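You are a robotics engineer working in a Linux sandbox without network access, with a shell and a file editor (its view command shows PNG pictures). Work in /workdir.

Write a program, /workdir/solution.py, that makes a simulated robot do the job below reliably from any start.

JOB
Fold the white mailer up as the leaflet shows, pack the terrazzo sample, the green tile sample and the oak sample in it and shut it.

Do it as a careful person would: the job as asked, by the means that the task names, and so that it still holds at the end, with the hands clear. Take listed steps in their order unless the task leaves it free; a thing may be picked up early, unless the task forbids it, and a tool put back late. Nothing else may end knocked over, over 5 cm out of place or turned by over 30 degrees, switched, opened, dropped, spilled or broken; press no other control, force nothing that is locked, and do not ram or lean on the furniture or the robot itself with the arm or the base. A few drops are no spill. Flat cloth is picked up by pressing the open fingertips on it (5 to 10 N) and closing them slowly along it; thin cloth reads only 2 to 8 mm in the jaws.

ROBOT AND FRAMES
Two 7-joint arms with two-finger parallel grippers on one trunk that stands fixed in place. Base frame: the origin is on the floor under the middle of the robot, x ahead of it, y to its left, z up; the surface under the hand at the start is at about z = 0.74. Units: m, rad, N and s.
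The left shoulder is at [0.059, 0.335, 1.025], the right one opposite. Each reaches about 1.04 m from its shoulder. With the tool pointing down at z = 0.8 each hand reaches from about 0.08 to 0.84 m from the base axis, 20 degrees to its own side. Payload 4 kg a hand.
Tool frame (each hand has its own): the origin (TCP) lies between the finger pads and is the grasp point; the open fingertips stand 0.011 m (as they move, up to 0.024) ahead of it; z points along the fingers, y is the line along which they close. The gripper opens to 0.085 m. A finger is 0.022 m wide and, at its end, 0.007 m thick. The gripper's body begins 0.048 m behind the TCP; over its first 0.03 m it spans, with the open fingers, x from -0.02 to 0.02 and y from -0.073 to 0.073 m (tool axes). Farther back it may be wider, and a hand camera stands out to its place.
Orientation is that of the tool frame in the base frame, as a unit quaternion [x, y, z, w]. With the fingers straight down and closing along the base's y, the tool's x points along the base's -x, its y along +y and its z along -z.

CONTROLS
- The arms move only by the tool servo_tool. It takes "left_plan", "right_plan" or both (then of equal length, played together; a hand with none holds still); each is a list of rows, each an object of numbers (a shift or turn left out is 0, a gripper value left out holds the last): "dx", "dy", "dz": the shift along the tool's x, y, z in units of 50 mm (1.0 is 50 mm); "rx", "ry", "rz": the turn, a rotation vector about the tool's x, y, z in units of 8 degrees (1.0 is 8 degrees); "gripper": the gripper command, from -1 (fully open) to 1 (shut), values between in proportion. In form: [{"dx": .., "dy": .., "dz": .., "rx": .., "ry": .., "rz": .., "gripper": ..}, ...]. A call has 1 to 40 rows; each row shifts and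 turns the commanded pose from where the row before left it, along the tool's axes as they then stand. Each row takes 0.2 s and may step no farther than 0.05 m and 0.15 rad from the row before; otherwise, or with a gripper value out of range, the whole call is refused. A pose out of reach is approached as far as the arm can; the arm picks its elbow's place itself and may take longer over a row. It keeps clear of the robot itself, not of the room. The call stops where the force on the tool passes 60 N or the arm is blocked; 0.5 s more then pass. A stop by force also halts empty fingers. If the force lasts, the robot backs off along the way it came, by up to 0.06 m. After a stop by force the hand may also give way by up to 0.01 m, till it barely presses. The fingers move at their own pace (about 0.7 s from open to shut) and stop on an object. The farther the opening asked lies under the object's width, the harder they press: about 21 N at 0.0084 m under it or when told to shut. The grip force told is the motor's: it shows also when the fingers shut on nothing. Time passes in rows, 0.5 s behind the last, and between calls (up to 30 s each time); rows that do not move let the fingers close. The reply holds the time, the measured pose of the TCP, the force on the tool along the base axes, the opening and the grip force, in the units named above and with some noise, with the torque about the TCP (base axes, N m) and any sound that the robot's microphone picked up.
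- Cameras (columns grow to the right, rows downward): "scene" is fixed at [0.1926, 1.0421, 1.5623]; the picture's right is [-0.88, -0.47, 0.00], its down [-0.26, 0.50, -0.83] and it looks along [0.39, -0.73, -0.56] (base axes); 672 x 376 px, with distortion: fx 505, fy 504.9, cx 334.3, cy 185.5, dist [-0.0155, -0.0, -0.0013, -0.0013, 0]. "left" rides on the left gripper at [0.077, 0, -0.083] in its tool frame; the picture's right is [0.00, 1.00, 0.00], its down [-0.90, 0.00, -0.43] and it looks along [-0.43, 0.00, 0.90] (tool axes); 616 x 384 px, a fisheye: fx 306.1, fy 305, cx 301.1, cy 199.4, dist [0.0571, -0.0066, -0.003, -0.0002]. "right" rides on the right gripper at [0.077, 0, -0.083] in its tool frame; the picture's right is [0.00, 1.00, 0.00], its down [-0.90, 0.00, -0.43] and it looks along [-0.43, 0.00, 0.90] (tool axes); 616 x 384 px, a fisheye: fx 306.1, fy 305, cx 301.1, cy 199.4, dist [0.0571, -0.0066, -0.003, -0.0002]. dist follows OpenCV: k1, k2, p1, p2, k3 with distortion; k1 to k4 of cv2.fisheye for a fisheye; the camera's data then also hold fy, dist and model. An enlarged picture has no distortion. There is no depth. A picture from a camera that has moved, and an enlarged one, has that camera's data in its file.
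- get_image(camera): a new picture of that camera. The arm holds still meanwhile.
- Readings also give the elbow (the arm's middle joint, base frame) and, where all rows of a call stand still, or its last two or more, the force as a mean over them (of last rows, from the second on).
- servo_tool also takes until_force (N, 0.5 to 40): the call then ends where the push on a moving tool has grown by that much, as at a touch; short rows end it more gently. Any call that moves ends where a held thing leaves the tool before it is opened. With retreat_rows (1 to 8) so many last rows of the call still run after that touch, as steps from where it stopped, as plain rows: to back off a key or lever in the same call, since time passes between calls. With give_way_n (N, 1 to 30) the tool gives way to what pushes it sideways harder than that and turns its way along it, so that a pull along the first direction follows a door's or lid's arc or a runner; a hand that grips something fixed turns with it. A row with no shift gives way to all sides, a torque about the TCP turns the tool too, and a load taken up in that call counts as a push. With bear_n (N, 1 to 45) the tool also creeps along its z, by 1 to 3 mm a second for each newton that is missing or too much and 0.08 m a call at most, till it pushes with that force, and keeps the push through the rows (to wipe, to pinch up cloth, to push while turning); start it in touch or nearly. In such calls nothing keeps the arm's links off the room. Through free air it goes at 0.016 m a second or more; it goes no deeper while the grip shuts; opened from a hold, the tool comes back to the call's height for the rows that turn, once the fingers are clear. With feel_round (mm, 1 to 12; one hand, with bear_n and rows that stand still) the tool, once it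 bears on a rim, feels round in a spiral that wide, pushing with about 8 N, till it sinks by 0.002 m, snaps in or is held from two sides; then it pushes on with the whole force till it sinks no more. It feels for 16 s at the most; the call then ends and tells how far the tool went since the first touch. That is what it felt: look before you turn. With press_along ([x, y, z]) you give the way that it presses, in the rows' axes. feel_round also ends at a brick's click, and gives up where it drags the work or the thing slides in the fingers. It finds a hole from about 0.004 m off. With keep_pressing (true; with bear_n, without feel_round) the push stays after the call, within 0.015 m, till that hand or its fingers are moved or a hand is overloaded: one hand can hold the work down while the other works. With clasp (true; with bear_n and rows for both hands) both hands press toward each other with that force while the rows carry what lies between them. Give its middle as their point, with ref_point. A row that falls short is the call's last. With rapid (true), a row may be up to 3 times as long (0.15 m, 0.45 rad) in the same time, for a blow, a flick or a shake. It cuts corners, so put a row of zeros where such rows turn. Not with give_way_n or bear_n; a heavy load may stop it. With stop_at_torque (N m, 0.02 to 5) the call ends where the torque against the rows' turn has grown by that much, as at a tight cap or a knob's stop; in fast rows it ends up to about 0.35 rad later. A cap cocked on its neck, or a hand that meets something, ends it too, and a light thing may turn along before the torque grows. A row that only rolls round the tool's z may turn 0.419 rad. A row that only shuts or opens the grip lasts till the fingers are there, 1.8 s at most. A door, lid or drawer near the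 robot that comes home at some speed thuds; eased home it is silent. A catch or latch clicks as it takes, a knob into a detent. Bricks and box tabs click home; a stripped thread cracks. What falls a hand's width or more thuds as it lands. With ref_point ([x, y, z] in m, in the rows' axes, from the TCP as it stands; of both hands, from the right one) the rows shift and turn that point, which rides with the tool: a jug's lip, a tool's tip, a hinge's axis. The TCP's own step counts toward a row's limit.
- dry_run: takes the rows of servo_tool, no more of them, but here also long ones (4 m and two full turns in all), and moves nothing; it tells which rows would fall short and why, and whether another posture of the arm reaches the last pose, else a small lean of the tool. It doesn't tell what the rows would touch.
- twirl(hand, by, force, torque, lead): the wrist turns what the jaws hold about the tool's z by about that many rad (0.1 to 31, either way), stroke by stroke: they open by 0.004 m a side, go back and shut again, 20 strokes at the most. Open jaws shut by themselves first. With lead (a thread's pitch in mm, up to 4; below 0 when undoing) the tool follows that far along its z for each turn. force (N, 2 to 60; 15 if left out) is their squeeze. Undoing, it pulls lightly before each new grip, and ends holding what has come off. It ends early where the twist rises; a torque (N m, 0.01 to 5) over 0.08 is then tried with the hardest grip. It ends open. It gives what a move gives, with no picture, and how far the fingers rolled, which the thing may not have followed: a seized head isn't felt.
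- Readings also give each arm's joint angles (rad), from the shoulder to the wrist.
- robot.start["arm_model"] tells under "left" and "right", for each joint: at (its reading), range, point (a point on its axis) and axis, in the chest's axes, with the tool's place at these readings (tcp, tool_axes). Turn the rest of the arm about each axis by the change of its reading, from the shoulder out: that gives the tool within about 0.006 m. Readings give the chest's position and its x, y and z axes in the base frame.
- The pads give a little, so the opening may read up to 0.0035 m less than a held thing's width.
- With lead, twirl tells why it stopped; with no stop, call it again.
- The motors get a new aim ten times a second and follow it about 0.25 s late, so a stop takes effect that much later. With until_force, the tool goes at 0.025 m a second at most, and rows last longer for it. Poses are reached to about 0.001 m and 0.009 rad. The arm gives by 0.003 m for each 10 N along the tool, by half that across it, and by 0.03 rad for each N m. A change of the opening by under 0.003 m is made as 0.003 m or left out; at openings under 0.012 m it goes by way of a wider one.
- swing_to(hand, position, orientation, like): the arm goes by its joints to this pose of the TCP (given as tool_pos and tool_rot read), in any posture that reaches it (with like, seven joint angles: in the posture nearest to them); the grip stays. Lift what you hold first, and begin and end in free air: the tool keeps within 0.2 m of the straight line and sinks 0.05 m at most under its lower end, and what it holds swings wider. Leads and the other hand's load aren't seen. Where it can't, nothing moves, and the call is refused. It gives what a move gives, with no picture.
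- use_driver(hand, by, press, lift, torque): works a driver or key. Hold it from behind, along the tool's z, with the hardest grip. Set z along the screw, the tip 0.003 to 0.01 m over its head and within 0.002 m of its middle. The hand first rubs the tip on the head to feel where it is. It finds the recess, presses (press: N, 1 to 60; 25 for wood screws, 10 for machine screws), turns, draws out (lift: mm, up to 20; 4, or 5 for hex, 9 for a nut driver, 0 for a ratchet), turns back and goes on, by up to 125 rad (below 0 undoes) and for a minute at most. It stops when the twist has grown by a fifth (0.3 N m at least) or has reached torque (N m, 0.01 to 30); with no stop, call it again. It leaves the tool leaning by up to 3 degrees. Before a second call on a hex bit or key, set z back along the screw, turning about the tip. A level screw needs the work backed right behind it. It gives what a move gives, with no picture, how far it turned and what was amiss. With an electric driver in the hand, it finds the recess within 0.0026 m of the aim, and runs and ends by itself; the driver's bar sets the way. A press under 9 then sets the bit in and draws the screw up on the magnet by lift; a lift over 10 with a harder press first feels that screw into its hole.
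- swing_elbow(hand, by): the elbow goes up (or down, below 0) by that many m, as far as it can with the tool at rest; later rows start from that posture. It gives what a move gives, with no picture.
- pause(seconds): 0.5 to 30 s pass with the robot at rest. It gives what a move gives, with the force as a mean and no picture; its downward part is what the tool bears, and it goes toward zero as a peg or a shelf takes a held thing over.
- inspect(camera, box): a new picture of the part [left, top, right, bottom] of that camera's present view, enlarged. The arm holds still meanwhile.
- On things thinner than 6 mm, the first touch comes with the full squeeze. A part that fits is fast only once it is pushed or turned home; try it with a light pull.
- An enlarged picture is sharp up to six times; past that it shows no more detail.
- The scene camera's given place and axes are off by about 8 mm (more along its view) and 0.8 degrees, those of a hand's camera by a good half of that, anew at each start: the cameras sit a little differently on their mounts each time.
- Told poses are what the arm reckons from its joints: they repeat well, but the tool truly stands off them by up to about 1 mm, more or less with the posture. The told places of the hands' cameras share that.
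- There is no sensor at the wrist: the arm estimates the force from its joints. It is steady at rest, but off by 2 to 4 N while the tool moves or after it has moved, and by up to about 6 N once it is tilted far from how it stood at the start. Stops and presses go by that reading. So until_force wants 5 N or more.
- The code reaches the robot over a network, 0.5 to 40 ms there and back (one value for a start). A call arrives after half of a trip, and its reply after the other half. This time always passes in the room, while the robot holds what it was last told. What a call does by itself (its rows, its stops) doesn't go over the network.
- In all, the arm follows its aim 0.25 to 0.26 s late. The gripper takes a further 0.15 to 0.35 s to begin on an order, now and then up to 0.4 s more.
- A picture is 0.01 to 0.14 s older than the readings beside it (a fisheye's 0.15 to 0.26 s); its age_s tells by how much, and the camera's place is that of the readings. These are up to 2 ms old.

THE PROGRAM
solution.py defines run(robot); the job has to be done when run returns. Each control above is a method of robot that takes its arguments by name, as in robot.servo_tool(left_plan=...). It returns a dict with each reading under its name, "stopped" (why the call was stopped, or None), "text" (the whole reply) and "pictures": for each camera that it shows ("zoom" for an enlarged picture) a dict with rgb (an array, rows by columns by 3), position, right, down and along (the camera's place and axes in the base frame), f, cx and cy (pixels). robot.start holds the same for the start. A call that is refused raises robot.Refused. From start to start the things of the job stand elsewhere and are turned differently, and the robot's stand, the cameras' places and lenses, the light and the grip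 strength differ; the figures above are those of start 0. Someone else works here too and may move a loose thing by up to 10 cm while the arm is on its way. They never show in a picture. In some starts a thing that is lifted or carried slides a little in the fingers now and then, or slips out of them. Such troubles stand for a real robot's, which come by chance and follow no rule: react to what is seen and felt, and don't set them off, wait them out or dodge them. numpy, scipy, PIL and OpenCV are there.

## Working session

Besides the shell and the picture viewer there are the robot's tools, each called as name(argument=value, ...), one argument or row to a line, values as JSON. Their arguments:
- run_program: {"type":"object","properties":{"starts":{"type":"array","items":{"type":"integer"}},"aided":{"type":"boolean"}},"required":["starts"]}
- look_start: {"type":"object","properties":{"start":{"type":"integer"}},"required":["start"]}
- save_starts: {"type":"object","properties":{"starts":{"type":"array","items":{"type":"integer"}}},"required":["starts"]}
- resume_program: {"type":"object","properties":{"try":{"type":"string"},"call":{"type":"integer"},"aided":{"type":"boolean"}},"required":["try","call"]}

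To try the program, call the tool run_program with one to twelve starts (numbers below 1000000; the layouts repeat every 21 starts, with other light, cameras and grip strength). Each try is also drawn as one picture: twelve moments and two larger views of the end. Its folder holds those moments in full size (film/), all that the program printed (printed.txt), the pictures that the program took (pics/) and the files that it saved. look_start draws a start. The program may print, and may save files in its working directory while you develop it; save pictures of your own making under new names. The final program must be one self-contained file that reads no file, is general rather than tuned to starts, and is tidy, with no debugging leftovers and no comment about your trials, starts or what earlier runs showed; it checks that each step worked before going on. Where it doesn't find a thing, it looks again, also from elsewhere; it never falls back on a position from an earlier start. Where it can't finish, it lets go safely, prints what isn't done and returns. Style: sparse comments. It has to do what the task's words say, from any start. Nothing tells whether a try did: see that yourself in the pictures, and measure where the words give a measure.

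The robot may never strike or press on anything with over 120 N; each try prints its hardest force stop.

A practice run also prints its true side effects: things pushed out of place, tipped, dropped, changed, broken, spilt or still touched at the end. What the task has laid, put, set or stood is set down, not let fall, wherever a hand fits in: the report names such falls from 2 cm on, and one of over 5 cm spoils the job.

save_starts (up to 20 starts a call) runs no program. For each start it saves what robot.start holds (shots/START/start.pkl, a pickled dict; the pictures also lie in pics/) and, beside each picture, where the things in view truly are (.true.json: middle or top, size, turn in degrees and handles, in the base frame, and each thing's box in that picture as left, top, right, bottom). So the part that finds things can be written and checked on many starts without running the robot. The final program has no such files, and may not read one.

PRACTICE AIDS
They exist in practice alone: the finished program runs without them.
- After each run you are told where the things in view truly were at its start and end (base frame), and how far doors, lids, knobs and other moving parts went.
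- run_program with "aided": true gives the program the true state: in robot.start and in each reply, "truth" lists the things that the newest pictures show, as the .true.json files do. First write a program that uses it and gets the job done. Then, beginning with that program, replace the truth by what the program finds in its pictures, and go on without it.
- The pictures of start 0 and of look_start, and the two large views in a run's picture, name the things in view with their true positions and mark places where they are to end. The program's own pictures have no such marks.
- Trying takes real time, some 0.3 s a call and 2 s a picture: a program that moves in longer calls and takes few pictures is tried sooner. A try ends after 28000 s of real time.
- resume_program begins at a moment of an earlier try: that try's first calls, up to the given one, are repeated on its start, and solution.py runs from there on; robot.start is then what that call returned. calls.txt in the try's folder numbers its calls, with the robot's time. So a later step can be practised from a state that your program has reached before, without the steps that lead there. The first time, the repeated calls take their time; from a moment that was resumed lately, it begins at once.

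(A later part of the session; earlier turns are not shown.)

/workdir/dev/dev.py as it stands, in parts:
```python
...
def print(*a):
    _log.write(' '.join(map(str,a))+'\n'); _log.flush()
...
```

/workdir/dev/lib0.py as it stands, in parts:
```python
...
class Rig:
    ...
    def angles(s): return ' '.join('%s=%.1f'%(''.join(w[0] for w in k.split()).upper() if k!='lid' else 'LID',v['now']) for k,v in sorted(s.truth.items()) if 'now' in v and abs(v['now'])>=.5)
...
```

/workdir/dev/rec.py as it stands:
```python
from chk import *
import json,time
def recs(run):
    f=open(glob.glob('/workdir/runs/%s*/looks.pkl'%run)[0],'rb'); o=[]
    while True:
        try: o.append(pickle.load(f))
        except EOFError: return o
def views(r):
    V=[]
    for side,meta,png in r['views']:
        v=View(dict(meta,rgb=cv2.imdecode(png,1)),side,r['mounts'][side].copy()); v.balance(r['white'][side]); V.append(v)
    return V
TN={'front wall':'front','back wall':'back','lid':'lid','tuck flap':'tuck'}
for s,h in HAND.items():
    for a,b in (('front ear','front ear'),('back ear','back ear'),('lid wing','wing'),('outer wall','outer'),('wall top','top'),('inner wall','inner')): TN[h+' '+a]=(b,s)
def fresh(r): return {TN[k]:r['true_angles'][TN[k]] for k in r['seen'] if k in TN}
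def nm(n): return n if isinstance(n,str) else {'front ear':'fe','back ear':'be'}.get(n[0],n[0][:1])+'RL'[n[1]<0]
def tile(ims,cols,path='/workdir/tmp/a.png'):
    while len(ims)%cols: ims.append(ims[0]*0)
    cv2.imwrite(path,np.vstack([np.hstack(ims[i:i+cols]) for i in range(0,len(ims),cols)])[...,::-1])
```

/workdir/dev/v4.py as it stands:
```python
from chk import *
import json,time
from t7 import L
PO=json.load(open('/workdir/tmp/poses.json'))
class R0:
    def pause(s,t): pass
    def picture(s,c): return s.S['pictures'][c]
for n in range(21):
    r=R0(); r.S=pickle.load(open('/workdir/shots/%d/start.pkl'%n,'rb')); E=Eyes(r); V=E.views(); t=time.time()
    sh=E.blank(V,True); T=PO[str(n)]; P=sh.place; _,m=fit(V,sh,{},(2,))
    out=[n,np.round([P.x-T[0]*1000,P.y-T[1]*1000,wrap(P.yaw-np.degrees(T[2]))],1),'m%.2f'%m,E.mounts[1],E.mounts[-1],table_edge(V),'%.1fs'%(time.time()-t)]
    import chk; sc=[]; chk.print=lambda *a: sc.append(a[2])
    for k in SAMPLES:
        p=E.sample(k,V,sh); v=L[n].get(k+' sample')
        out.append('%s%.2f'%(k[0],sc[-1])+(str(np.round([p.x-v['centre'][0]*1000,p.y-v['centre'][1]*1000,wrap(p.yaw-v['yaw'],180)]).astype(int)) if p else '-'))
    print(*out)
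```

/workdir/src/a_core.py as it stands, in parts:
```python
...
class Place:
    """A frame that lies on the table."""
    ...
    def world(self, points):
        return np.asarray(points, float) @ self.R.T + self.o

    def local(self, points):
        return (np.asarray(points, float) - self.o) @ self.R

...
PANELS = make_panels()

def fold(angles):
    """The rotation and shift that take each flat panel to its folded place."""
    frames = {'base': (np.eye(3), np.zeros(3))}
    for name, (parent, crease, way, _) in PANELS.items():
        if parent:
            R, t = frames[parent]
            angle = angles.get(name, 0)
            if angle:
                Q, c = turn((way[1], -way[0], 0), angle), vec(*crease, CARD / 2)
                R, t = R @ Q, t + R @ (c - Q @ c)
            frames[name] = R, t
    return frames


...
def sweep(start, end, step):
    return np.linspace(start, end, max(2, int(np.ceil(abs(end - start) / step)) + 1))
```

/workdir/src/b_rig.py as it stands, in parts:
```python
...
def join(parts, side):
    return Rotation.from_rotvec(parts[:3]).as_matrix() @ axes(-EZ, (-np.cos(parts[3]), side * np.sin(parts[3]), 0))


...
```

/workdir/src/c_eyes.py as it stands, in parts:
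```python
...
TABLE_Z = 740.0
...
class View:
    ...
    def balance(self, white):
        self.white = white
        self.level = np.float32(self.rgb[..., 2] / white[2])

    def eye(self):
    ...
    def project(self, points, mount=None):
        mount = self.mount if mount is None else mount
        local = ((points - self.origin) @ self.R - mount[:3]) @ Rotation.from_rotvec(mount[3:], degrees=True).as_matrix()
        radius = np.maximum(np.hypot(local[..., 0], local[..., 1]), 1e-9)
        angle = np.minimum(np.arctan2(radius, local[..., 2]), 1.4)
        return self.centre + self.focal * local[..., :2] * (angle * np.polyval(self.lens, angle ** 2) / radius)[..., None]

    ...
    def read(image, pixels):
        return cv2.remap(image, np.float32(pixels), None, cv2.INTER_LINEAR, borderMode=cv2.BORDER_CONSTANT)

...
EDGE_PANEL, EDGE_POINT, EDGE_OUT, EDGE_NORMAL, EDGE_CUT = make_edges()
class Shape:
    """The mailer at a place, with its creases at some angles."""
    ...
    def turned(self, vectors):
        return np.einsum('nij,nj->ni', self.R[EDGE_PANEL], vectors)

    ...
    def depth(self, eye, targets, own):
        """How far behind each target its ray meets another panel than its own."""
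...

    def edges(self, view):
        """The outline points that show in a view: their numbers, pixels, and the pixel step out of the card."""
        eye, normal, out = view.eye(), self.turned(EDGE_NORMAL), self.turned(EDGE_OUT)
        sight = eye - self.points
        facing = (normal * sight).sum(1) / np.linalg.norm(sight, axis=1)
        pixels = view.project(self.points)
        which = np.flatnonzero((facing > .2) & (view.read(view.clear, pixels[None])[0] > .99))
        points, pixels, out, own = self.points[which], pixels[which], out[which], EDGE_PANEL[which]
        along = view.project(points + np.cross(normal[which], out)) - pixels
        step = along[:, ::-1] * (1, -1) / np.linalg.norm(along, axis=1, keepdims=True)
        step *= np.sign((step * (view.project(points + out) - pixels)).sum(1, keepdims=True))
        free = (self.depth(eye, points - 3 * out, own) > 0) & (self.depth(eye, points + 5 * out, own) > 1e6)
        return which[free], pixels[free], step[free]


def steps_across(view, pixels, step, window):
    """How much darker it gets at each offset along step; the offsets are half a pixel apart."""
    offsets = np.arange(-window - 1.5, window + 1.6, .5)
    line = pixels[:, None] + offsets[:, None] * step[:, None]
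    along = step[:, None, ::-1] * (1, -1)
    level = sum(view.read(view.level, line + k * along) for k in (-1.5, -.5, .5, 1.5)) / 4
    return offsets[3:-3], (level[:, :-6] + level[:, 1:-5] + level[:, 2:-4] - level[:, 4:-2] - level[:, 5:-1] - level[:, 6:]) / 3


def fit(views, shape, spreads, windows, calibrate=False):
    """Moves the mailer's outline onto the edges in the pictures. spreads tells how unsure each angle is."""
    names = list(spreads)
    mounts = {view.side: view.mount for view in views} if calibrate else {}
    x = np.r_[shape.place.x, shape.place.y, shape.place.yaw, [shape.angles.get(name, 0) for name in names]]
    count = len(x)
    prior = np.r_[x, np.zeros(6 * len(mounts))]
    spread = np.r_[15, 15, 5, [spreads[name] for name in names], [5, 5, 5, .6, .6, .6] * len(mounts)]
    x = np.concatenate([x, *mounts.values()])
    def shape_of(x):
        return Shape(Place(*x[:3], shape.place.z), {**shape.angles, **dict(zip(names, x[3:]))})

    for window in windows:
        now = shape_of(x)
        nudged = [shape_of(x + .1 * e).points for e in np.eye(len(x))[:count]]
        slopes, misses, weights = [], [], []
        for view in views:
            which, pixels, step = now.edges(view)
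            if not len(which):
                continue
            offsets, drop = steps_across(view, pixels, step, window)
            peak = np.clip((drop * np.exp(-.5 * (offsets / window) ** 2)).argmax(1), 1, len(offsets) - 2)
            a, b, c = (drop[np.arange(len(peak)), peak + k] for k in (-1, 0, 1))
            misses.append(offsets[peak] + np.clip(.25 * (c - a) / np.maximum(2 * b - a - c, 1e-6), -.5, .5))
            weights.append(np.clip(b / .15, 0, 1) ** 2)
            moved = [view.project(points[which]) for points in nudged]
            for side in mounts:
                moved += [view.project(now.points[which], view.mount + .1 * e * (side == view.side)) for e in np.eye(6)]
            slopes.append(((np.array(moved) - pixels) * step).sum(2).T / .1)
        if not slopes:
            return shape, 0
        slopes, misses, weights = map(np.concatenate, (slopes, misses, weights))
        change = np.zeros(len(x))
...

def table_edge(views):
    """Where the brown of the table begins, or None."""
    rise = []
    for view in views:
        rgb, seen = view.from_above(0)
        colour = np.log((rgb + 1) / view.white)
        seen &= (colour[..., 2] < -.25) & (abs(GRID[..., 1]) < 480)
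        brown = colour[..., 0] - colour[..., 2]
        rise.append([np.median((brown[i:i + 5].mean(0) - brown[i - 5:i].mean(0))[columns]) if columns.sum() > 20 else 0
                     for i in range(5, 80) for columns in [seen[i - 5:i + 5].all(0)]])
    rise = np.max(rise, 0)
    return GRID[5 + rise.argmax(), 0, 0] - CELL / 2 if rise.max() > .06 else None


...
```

View /workdir/tmp/a.png

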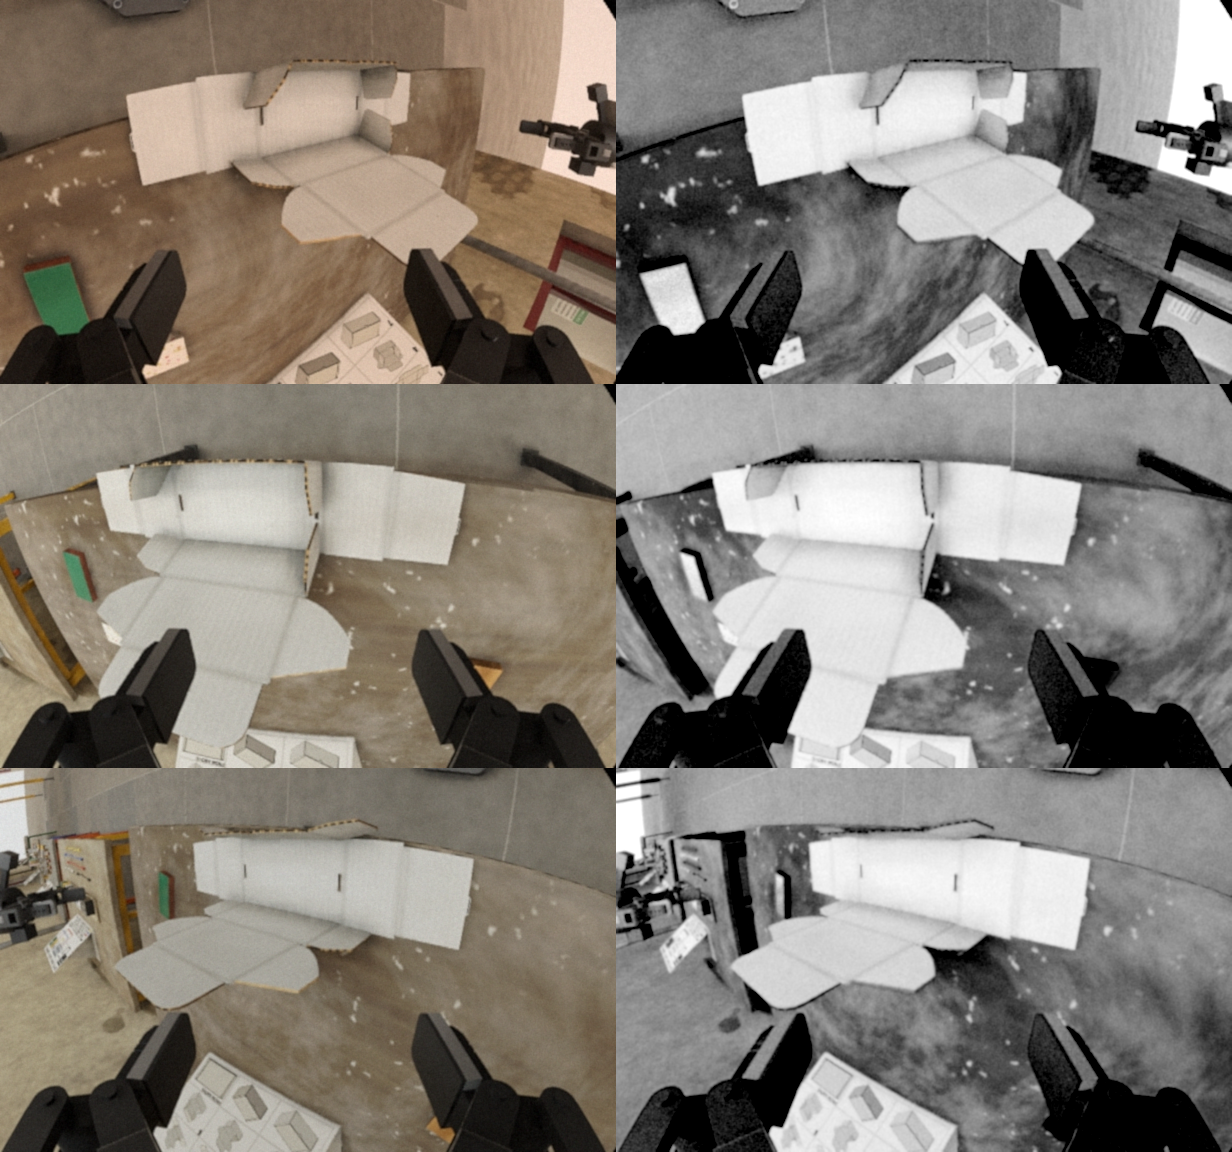

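```bash
cd /workdir && python3 - <<'P'
s=open('src/c_eyes.py').read()
s=s.replace('''        self.white = white
        self.level = np.float32(self.rgb[..., 2] / white[2])
''','''        """level is high on card, lit or shaded, and low on the brown of the table and of cut edges."""
        self.white = white
        self.level = np.float32(2.5 * self.rgb[..., 2] / white[2] - 1.5 * self.rgb[..., 0] / white[0])
''')
a=s.index('    def edges(self, view):'); b=s.index('def steps_across')
s=s[:a]+'''    def edges(self, view):
        """The outline points where the level drops in a view: their numbers, pixels, and the way of the drop."""
        eye, normal, out = view.eye(), self.turned(EDGE_NORMAL), self.turned(EDGE_OUT)
        sight = eye - self.points
        sight /= np.linalg.norm(sight, axis=1, keepdims=True)
        cut_shows = EDGE_CUT & ((out * sight).sum(1) > .4)
        pixels = view.project(self.points)
        which = np.flatnonzero((cut_shows | ((normal * sight).sum(1) > .2)) & (view.read(view.clear, pixels[None])[0] > .99))
        points, pixels, out, normal, cut_shows, own = (
            column[which] for column in (self.points, pixels, out, normal, cut_shows, EDGE_PANEL))
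        along = view.project(points + np.cross(normal, out)) - pixels
        step = along[:, ::-1] * (1, -1) / np.linalg.norm(along, axis=1, keepdims=True)
        across = np.where(cut_shows[:, None], -normal, out)
        step *= np.sign((step * (view.project(points + across) - pixels)).sum(1, keepdims=True))
        free = ((self.depth(eye, points - np.where(cut_shows, .5, 3)[:, None] * out, own) > 0)
                & (cut_shows | (self.depth(eye, points + 5 * out, own) > 1e6)))
        return which[free], pixels[free], step[free]

    def support(self, views):
        """For each panel, by how much the pictures speak for it rather than against it."""
        total = np.zeros(len(PANELS))
        for view in views:
            which, pixels, step = self.edges(view)
            if len(which):
                drop = steps_across(view, pixels, step, 1.5)[1].max(1)
                total += np.bincount(EDGE_PANEL[which], np.clip(drop / .25, 0, 1) - .45, len(total))
        return total


'''+s[b:]
s=s.replace("weights.append(np.clip(b / .15, 0, 1) ** 2)","weights.append(np.clip(b / .25, 0, 1) ** 2)")
open('src/c_eyes.py','w').write(s)
P
cd dev && python3 v4.py | cut -c1-150 && cat >> rec.py <<'P'
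def overlay(v,sh,zoom=2):
    im=cv2.resize(np.uint8(v.rgb),None,fx=zoom,fy=zoom,interpolation=cv2.INTER_CUBIC); w,px,st=sh.edges(v)
    if len(w):
        d=steps_across(v,px,st,1.5)[1].max(1)
        for p,k in zip(px,d): cv2.circle(im,tuple(np.round((p+.5)*zoom-.5).astype(int)),1,(0,255,0) if k>.15 else (255,0,0),-1)
    return im
def angs(A): return ' '.join('%s=%.0f'%(nm(k),v) for k,v in A.items() if abs(v)>=2.5)
P
cat > t14.py <<'P'
from rec import *
R=recs('041')
r=R[9]; V=views(r); A=dict(r['true_angles']); M=Place(*r['est'],740); t=time.time()
sc=[(a,Shape(M,{**A,'back':a}).support(V).sum()) for a in range(50,112,2)]; print(time.time()-t); print(' '.join('%d:%.0f'%x for x in sc))
A['back']=max(sc,key=lambda x:x[1])[0]
t=time.time(); sh,m=fit(V,Shape(M,A),dict.fromkeys(A,4),(5,3,2,2)); print(time.time()-t,m,sh.place.x,sh.place.y,sh.place.yaw,r['true'],angs(sh.angles),'|',angs(fresh(r)))
tile([overlay(V[k],sh)[0:640,200:1100] for k in (0,3)],2)
P
python3 t14.py
```

```text
0 [ 1.   0.2 -0.1] m0.85 [-3.   1.7 -2.6 -0.3 -0.   0.1] [ 3.1  0.3 -1.6  0.4 -0.2 -0.2] 390.0 0.3s t0.93[ 1  2 -2] g0.92[-1  1  2] o0.88[ 1 -3 -2]
1 [-3.4 -2.7  0.2] m0.82 [3.8 1.1 1.5 0.2 0.1 0.4] [-4.  -1.2 -0.5  0.4 -0.  -0.1] 386.0 0.2s t0.86[-6 -5  1] g0.93[-2 -2  0] o0.92[-6 -4  0]
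2 [-2.6  2.6  0.1] m0.93 [ 1.   3.5  3.8 -0.2 -0.   0.5] [-0.7 -1.4 -9.2  0.4 -0.4 -0.1] 390.0 0.2s t0.87[-5  6 -4] g0.92[-3  1  0] o0.93[-5  1  0]
3 [-5.  -0.2  0.1] m0.92 [-1.9 -3.8  7.7 -0.2 -0.1  0.3] [ 1.9 -1.   3.5  0.5  0.2 -0.3] 434.0 0.2s t0.89[-9  0  0] g0.91[-5  5 -1] o0.90[-4 -1  2]
4 [-4.4  2.6  0.1] m0.90 [ 1.5 -1.3  5.3  0.3  0.1  0.1] [-1.1  0.2 -3.   0.1 -0.2 -0. ] 386.0 0.2s t0.91[-5  7  0] g0.88[-4  7  1] o0.90[-4  4  1]
5 [-2.3  1.6 -0.4] m0.91 [ 1.4 -2.6  3.2 -0.3 -0.1  0.2] [-1.4  0.1  2.3  0.4  0.3 -0.2] 390.0 0.2s t0.84[-3  1  0] g0.94[-5  1  0] o0.93[ 0  1 -2]
6 [ 0.6 -3.2 -0.2] m0.86 [-1.1  2.  -6.   0.3  0.4 -0.1] [ 1.1  1.5 -2.2 -0.1 -0.4  0.1] 390.0 0.2s t0.91[ 0  1 -1] g0.93[ 1 -1 -2] o0.80[-2 -2 -2]
7 [-0.6  0.  -0.1] m0.89 [ 1.9 -1.   1.7 -0.3 -0.5  0.1] [-1.3  0.7 -1.5 -0.1 -0.2 -0.5] 390.0 0.2s t0.87[-1  1  2] g0.90[-4  0  0] o0.91[ 0 -1 -1]
8 [-9.4 -2.4  0. ] m0.90 [ 2.5 -2.2  5.4  0.5 -0.   0.1] [-2.3 -1.4  4.3  0.6 -0.2 -0.2] 430.0 0.2s t0.91[-12  -2   0] g0.90[-6 -3  1] o0.88[-9 -4 -2]
9 [-0.4  3.3  0. ] m0.89 [ 0.7 -3.2 -5.6  0.3  0.5 -0.4] [-0.8  3.3  4.5 -0.1 -0.3 -0. ] 390.0 0.3s t0.74[-5  7  1] g0.93[-1  4  0] o0.93[-1  3  3]
10 [-1.3 -2.7  0.1] m0.93 [-0.2  0.7 -3.1  0.2  0.2 -0.3] [-0.3 -0.8  3.7 -0.2 -0.   0.3] 434.0 0.2s t0.91[-2 -2 -4] g0.93[-3  0 -2] o0.91[-3 -5 -2]
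11 [-0.8  1.5 -0. ] m0.85 [-0.8 -2.3  5.3 -0.1 -0.4  0.3] [ 1.6  1.8 -4.8 -0.3  0.2 -0.4] 438.0 0.2s t0.91[-2  4 -2] g0.93[ 0  2 -2] o0.78[-2  1  1]
12 [ 1.9 -0.6 -0.1] m0.95 [ 0.6 -0.9  4.7  0.  -0.2  0.1] [-0.4  1.1 -5.1  0.8 -0.3 -0.2] 394.0 0.2s t0.90[0 2 3] g0.51- o0.92[ 4 -2  0]
13 [-1.8 -1.5 -0.2] m0.88 [ 0.5 -1.3  5.4  0.6  0.  -0.2] [-0.3 -1.6  1.8 -0.2 -0.2  0.2] 390.0 0.3s t0.90[-2 -1 -1] g0.95[-2  0  0] o0.93[ 0 -2 -2]
14 [-3.   0.6  0.1] m0.89 [ 1.4 -0.2  3.1  0.1  0.2  0.1] [-1.5 -1.3  0.9  0.1 -0.2  0.1] 426.0 0.2s t0.91[-2  2  2] g0.94[-5  3  0] o0.92[-7 -1  4]
15 [ 0.3 -2.  -0.4] m0.86 [ 0.6  0.7  1.   0.3  0.1 -0. ] [-0.5  1.2 -4.4  0.1 -0.2  0.1] 438.0 0.2s t0.92[-3 -4  0] g0.93[ 1 -1  0] o0.92[ 0 -4 -4]
16 [-0.2 -6.7 -0.6] m0.88 [ 0.1  4.  -5.3  0.3  0.2  0.5] [ 0.1  0.3 -4.9 -0.1 -0.1 -0.2] 438.0 0.2s t0.93[-2 -9 -1] g0.94[-2 -7  0] o0.92[ 0 -7 -2]
17 [-0.5  1.1 -0.2] m0.84 [-1.8 -1.4  3.4  0.4 -0.6 -0.2] [ 1.1  0.3 -0.9 -0.1  0.6  0.3] 382.0 0.2s t0.87[-4  1 -2] g0.33- o0.92[ 1 -1 -2]
18 [-8.1  1.2 -0.4] m0.93 [ 0.3 -0.9  4.8  0.2  0.3  0.6] [-0.3  0.3 -3.   0.1  0.1 -0.3] 382.0 0.3s t0.90[-12   2   0] g0.93[-10   0  -2] o0.93[-7  0
19 [-2.9  2.4  0.1] m0.92 [ 2.3 -1.3 -4.2 -0.1  0.1 -0.1] [-2.2  1.7  3.3  0.1  0.1 -0.1] 390.0 0.2s t0.89[-4  4 -2] g0.96[-1  3 -2] o0.90[-3  2 -2]
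20 [-2.9 -6.4 -0.7] m0.86 [ 2.  -1.8 -0.2 -0.5 -0.   0.1] [-2.3  0.3  3.2 -0.  -0.1 -0.3] 438.0 0.2s t0.90[-6 -7  1] g0.91[-6 -7  0] o0.94[-3 -7  0]
0.6185328960418701
50:-31 52:-33 54:-35 56:-33 58:-35 60:-41 62:-52 64:-48 66:-44 68:-42 70:-34 72:-34 74:-21 76:-1 78:42 80:141 82:295 84:160 86:15 88:-39 90:-79 92:-85 94:-73 96:-49 98:-44 100:-40 102:-35 104:-20 106:-23 108:43 110:-16
0.13222813606262207 0.70259583 504.8449798611682 -3.029588924303089 -85.98088920760982 (np.float64(505.0), np.float64(-1.6666666666666667), np.float64(-86.3282999016293)) iR=-3 oR=3 tL=-3 feR=-16 back=82 feL=-16 front=83 | feR=-17 feL=-17
```

View /workdir/tmp/a.png

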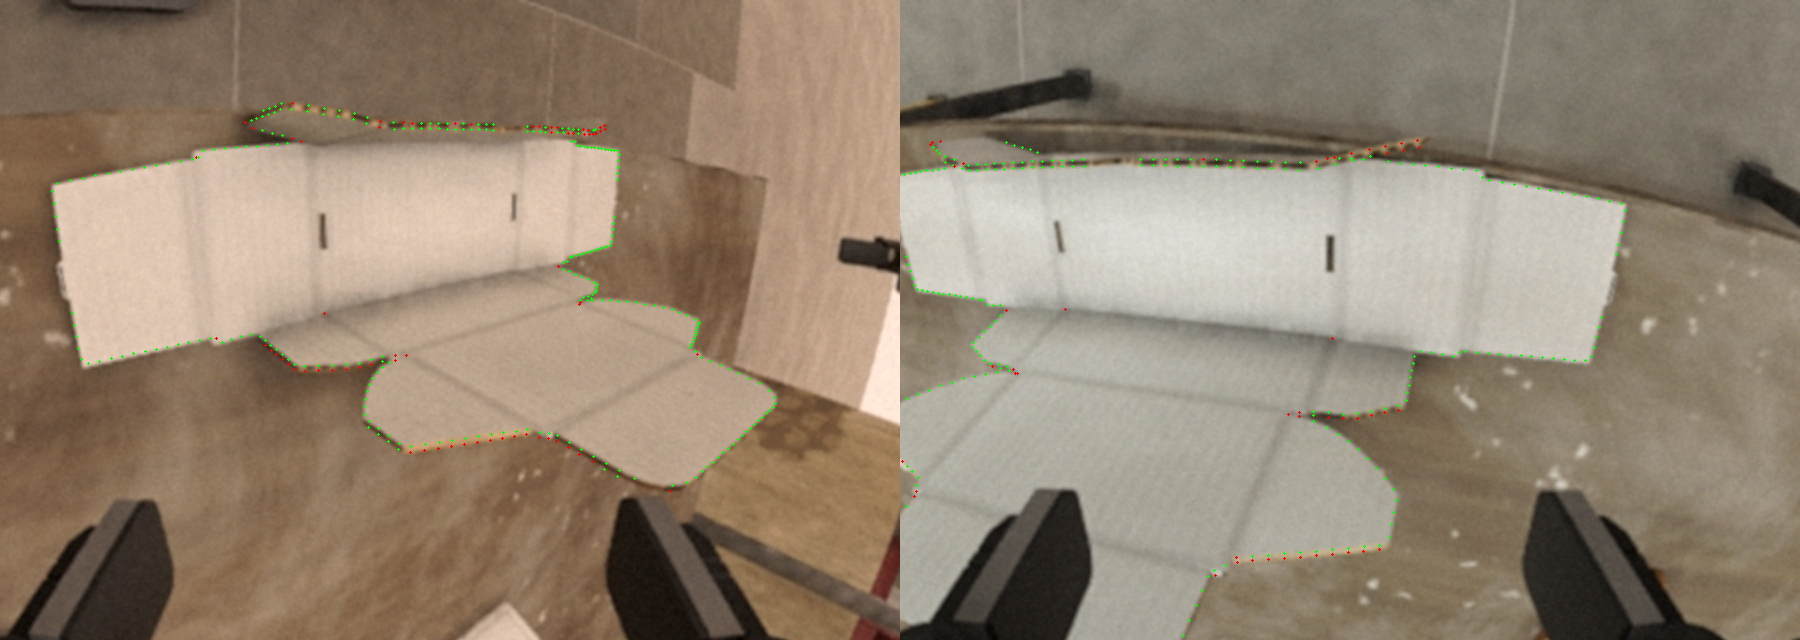

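```bash
cd /workdir && python3 - <<'P'
s=open('src/c_eyes.py').read()
a=s.index('    def edges(self, view):'); b=s.index('def steps_across')
s=s[:a]+'''    def edges(self, view, unknown=()):
        """The outline points where the level drops in a view: their numbers, pixels, and the way of the drop."""
        eye, normal, out = view.eye(), self.turned(EDGE_NORMAL), self.turned(EDGE_OUT)
        sight = eye - self.points
        sight /= np.linalg.norm(sight, axis=1, keepdims=True)
        face, cut = (normal * sight).sum(1) > .2, EDGE_CUT & ((out * sight).sum(1) > .4)
        pixels = view.project(self.points)
        known = np.array([not set(lineage(name)) & set(unknown) for name in PANELS])[EDGE_PANEL]
        which = np.flatnonzero((face | cut) & known & (view.read(view.clear, pixels[None])[0] > .99))
        points, pixels, out, normal, own = (column[which] for column in (self.points, pixels, out, normal, EDGE_PANEL))
        face, cut = face[which, None], cut[which, None]
        along = view.project(points + np.cross(normal, out)) - pixels
        step = along[:, ::-1] * (1, -1) / np.linalg.norm(along, axis=1, keepdims=True)
        step *= np.sign((step * (view.project(points + np.where(cut, -normal, out)) - pixels)).sum(1, keepdims=True))
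        card_beside = self.depth(eye, points + np.where(face, 5 * out, 2 * normal), own) < 1e6
        free = ((self.depth(eye, points - np.where(cut, .5, 3) * out, own) > 0)
                & np.where(face[:, 0], cut[:, 0] | ~card_beside, card_beside))
        return which[free], pixels[free], step[free]

    def support(self, views, unknown=()):
        """By how much the pictures speak for this shape rather than against it."""
        drops = [steps_across(view, pixels, step, 1.5)[1].max(1)
                 for view in views for _, pixels, step in [self.edges(view, unknown)] if len(pixels)]
        return sum((np.clip(drop / .25, 0, 1) - .45).sum() for drop in drops)

    def bent(self, angles):
        return Shape(self.place, {**self.angles, **angles})


'''+s[b:]
s=s.replace("def fit(views, shape, spreads, windows, calibrate=False):","def fit(views, shape, spreads, windows, calibrate=False, unknown=()):")
s=s.replace("which, pixels, step = now.edges(view)","which, pixels, step = now.edges(view, unknown)")
s=s.replace('''def table_edge(views):''','''def locate(views, shape, unknown):
    """Searches a wide area for a mailer of this shape."""
    moves = np.stack(np.meshgrid(*[np.arange(-130, 131, 10)] * 2, 0), -1).reshape(-1, 1, 3)
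    probes = []
    for view in views:
        which = shape.edges(view, unknown)[0]
        which = which[shape.depth(view.eye(), (shape.points + 12 * shape.turned(EDGE_OUT))[which], EDGE_PANEL[which]) > 1e6][::3]
        rims = [shape.place.local((shape.points + k * shape.turned(EDGE_OUT))[which]) for k in (-8, 8)]
        probes += [(view, cv2.blur(view.level, (5, 5)), rims)] * (len(which) > 0)
    best = 0, shape.place
    for yaw in shape.place.yaw + np.arange(-48, 49, 4):
        place, score = Place(shape.place.x, shape.place.y, yaw, TABLE_Z), np.zeros(len(moves))
        for view, level, rims in probes:
            inner, outer = (view.project(place.world(points) + moves) for points in rims)
            score += (np.clip(view.read(level, inner) - view.read(level, outer), -.3, .3) * view.read(view.clear, outer)).sum(1)
        if score.max() > best[0]:
            best = score.max(), Place(*(place.o + moves[score.argmax(), 0])[:2], yaw, TABLE_Z)
    return Shape(best[1], shape.angles)


def follow(views, shape, ranges):
    """Finds the mailer again. ranges holds the least and the greatest angle of the creases that may have changed."""
    unknown = set(ranges)
    shape, _ = fit(views, shape, {}, (12, 8, 5, 3), unknown=unknown)
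    for name, (low, high) in ranges.items():
        unknown.remove(name)
        expected = shape.angles[name]
        shape = max((shape.bent({name: angle}) for angle in sweep(low, high, 2.5)),
                    key=lambda other: other.support(views, unknown) - min(abs(other.angles[name] - expected) / 10, 3))
    return fit(views, shape, dict.fromkeys(shape.angles, 3), (5, 3, 2, 2))


def table_edge(views):''')
open('src/c_eyes.py','w').write(s)
s=open('src/a_core.py').read()
s=s.replace('''def fold(angles):''','''def lineage(name):
    return [name] + lineage(PANELS[name][0]) if name else []


def fold(angles):''')
open('src/a_core.py','w').write(s)
P
cd dev && cat > t14.py <<'P'
from rec import *
R=recs('041')
E={8:{'front':(0,110),('front ear',1):(-40,20),('front ear',-1):(-40,20)},9:{'back':(0,110)},10:{('front ear',1):(-30,120),('back ear',1):(-30,120),'back':(65,95)},11:{('front ear',-1):(-30,120),('back ear',-1):(-30,120),'back':(65,95)},
 12:{('inner',1):(0,70)},13:{('outer',1):(0,80)},14:{'back':(65,95)},15:{('inner',-1):(0,70)},16:{('outer',-1):(0,80)},17:{},18:{'back':(50,95)},21:{},24:{},27:{},28:{'back':(50,95),'lid':(-10,60),('wing',1):(0,110),('wing',-1):(0,110)},29:{'back':(50,95),'lid':(-10,60),'tuck':(0,90)}}
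sh=Shape(Place(*R[8]['est'],740),dict.fromkeys(list(PANELS)[1:],0))
for i,rg in E.items():
    r=R[i]; V=views(r); t=time.time(); s0=sh; sh,m=follow(V,s0,rg)
    if m<.55:
        print('   low %.2f'%m); sh,m=follow(V,locate(V,s0,rg),rg)
    F=fresh(r); P=sh.place
    print(i,'%.1fs m%.2f'%(time.time()-t,m),np.array([P.x,P.y,P.yaw])-r['true'],angs(sh.angles),'| err',angs({k:sh.angles[k]-F[k] for k in F}))
P
python3 t14.py
```

```text
8 2.1s m0.87 [ 0.9 -1.8  0.3] front=88 feR=-17 feL=-16 | err 
9 1.1s m0.82 [-0.2 -1.4  0.4] front=83 back=82 feR=-16 oR=3 iR=-3 feL=-15 iL=-3 | err iR=-3 iL=-3 tR=-3 oR=3
10 2.2s m0.59 [ 1.2 -1.5  0.7] front=86 back=82 beR=12 oR=3 feL=-15 oL=3 tL=-3 iL=-3 | err iL=-4 iR=-4 tL=-3 tR=-3 feR=-58 oR=3 oL=3
11 2.2s m0.73 [ 0.3 -1.   0.5] front=80 back=74 beR=11 oR=3 tR=-3 iR=-3 feL=87 beL=89 oL=4 tL=-3 iL=-3 | err iR=-4 iL=-4 feR=-57 tL=-4 oR=3 oL=4
12 0.4s m0.64 [ 3.  -0.4 -0.2] front=79 back=75 beR=11 oR=3 iR=28 feL=87 beL=89 oL=4 tL=-3 iL=-3 | err oL=4 feR=-59 tL=-4 oR=3
13 0.9s m0.74 [ 0.3 -1.1  0.5] front=80 back=74 feR=-4 beR=11 iR=29 feL=87 beL=89 oL=4 tL=-3 iL=-3 | err iL=-4 feR=-60 tL=-4 oL=4
14 0.5s m0.74 [ 0.5 -1.3  0.3] front=78 back=82 beR=11 iR=30 feL=88 beL=89 oL=4 tL=-4 iL=-4 | err iL=-5 feR=-45 tL=-3 oL=4
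15 0.4s m0.58 [ 0.1 -1.4  0.2] front=78 back=82 beR=11 iR=30 feL=88 beL=89 oL=4 tL=-4 | err front=-7 feR=-45 oL=4
16 0.9s m0.72 [ 0.1 -1.6  0.1] front=77 back=82 beR=11 iR=30 feL=87 beL=89 oL=4 tL=-5 | err feR=-44 tL=-6 front=-8 oL=4
17 0.2s m0.72 [-0.  -1.3  0.3] front=75 back=82 beR=11 iR=28 feL=88 beL=87 oL=5 tL=-5 | err feR=-44 tL=-6 front=-13 oL=4
18 0.6s m0.76 [ 0.5 -1.4  0.6] front=77 back=63 beR=11 iR=29 feL=85 beL=87 oL=5 tL=-6 | err iL=-3 feR=-44 tL=-6 feL=5 tR=-3 oL=4 front=-11
21 0.2s m0.78 [ 0.7 -1.5  0.2] front=77 back=64 beR=10 tR=-3 iR=29 feL=84 beL=87 oL=4 tL=-6 | err iL=-3 feR=-44 tR=-3 tL=-6 feL=5 front=-10
24 0.2s m0.78 [ 0.7 -1.4  0.3] front=77 back=64 beR=10 tR=-3 iR=29 feL=84 beL=87 oL=4 tL=-5 | err feR=-44 tR=-3 tL=-6 feL=4 front=-10
27 0.2s m0.77 [ 0.6 -1.5  0.4] front=77 back=64 tuck=3 beR=10 tR=-3 iR=29 feL=84 beL=87 oL=4 tL=-5 | err feR=-44 tR=-3 tL=-6 feL=4 oL=4 front=-10
28 2.9s m0.61 [-0.  -1.2  0.7] front=77 back=83 lid=15 beR=10 wR=51 tR=-3 iR=29 feL=84 beL=87 wL=54 oL=4 tL=-5 | err feR=-44 tR=-3 feL=4 tL=-6 front=-10
29 0.9s m0.59 [-0.3 -1.8  0.3] front=77 back=91 lid=20 tuck=10 beR=11 wR=51 oR=3 tR=-4 iR=28 feL=83 beL=88 wL=54 oL=4 tL=-5 | err feL=4 front=-10 oL=4 tuck=9 tL=-6 feR=-44
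```

```bash
cd /workdir/dev && cat > t15.py <<'P'
from rec import *
import chk
R=recs('041')
r=R[10]; V=views(r); A=dict.fromkeys(list(PANELS)[1:],0); A.update(r['true_angles']); A['back']=82; sh=Shape(Place(*r['true'],740),A); sh,m=fit(V,sh,{},(5,3,2))
print(' '.join('%d:%.0f'%(a,sh.bent({('front ear',1):a}).support(V)) for a in range(-20,110,4)))
tile([overlay(V[k],sh,2)[0:420,250:950] for k in (0,1,2,3)],2)
so=chk.steps_across
for run,i in (('041',7),('041',0),('040_start1',0)):
  for sw in (0,.3,.6,.9):
    chk.steps_across=lambda v,p,s,w:so(v,p+sw*s,s,w)
    r=recs(run)[i]; V=views(r); ms={1:np.zeros(6),-1:np.zeros(6)}
    for v in V: v.mount=ms[v.side]
    sh,m=fit(V,Shape(Place(*r['true'],740),{}),{},(12,8,4,3,2,2),True); P=sh.place
    res=[]
    for v in V:
        w,px,st=sh.edges(v); o,d=chk.steps_across(v,px,st,2); res+=list(o[d.argmax(1)][d.max(1)>.25])
    print(run,i,sw,'m%.2f'%m,np.array([P.x,P.y,P.yaw])-r['true'],ms[1],ms[-1],'res %.2f %.2f'%(np.mean(res),np.std(res)))
P
python3 t15.py
```

```text
-20:426 -16:431 -12:436 -8:434 -4:435 0:439 4:443 8:442 12:440 16:437 20:437 24:435 28:433 32:433 36:434 40:435 44:438 48:441 52:461 56:467 60:462 64:451 68:443 72:441 76:441 80:437 84:431 88:432 92:431 96:430 100:431 104:430 108:430
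041 7 0 m0.92 [ 1.  -1.5  0.3] [2.9 4.7 9.  0.5 0.  0. ] [-1.8  5.   8.4  0.3  0.1 -0.4] res 0.21 0.56
041 7 0.3 m0.94 [ 0.9 -1.5  0.3] [2.6 4.6 8.2 0.4 0.1 0.1] [-1.3  5.1  7.5  0.3 -0.  -0.4] res 0.08 0.50
041 7 0.6 m0.93 [ 0.9 -1.5  0.3] [2.5 4.6 7.4 0.4 0.1 0.1] [-1.   5.2  6.7  0.3 -0.1 -0.4] res -0.02 0.49
041 7 0.9 m0.93 [ 0.8 -1.5  0.3] [2.5 4.7 6.5 0.4 0.1 0.1] [-1.   5.4  5.9  0.3 -0.1 -0.4] res -0.13 0.49
041 0 0 m0.97 [ 0.6 -1.6  0.1] [ 3.3  4.6  9.3  0.3 -0.   0.2] [-0.2  5.3  8.   0.4 -0.2 -0.2] res 0.29 0.39
041 0 0.3 m0.97 [ 0.8 -1.6  0.2] [ 3.8  4.2  8.1  0.3 -0.1  0.2] [-0.2  4.9  6.9  0.3 -0.2 -0.3] res 0.13 0.31
041 0 0.6 m0.97 [ 1.  -1.6  0.2] [ 4.4  3.5  6.9  0.1 -0.1  0.2] [-0.3  4.3  5.7  0.2 -0.2 -0.3] res -0.02 0.29
041 0 0.9 m0.96 [ 1.1 -1.6  0.2] [ 4.7  2.6  5.5  0.  -0.1  0.2] [-0.5  3.6  4.4  0.1 -0.2 -0.3] res -0.16 0.36
040_start1 0 0 m0.94 [-0.8  0.4 -0.1] [6.3 0.4 2.9 0.  0.2 0.5] [-0.7 -1.6  1.8  0.2 -0.1  0. ] res 0.16 0.38
040_start1 0 0.3 m0.92 [-0.2  0.1 -0.1] [6.3 1.7 1.8 0.1 0.1 0.5] [ 0.  -0.9  0.4  0.2 -0.1 -0. ] res 0.08 0.32
040_start1 0 0.6 m0.91 [ 0.3 -0.3 -0.1] [6.2 3.2 0.7 0.1 0.1 0.5] [ 0.7 -0.4 -0.9  0.1 -0.1 -0.1] res -0.04 0.33
040_start1 0 0.9 m0.90 [ 0.9 -0.7 -0. ] [ 5.8  4.6 -0.6  0.2  0.1  0.4] [ 1.2 -0.4 -2.5  0.1 -0.2 -0.1] res -0.14 0.38
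```

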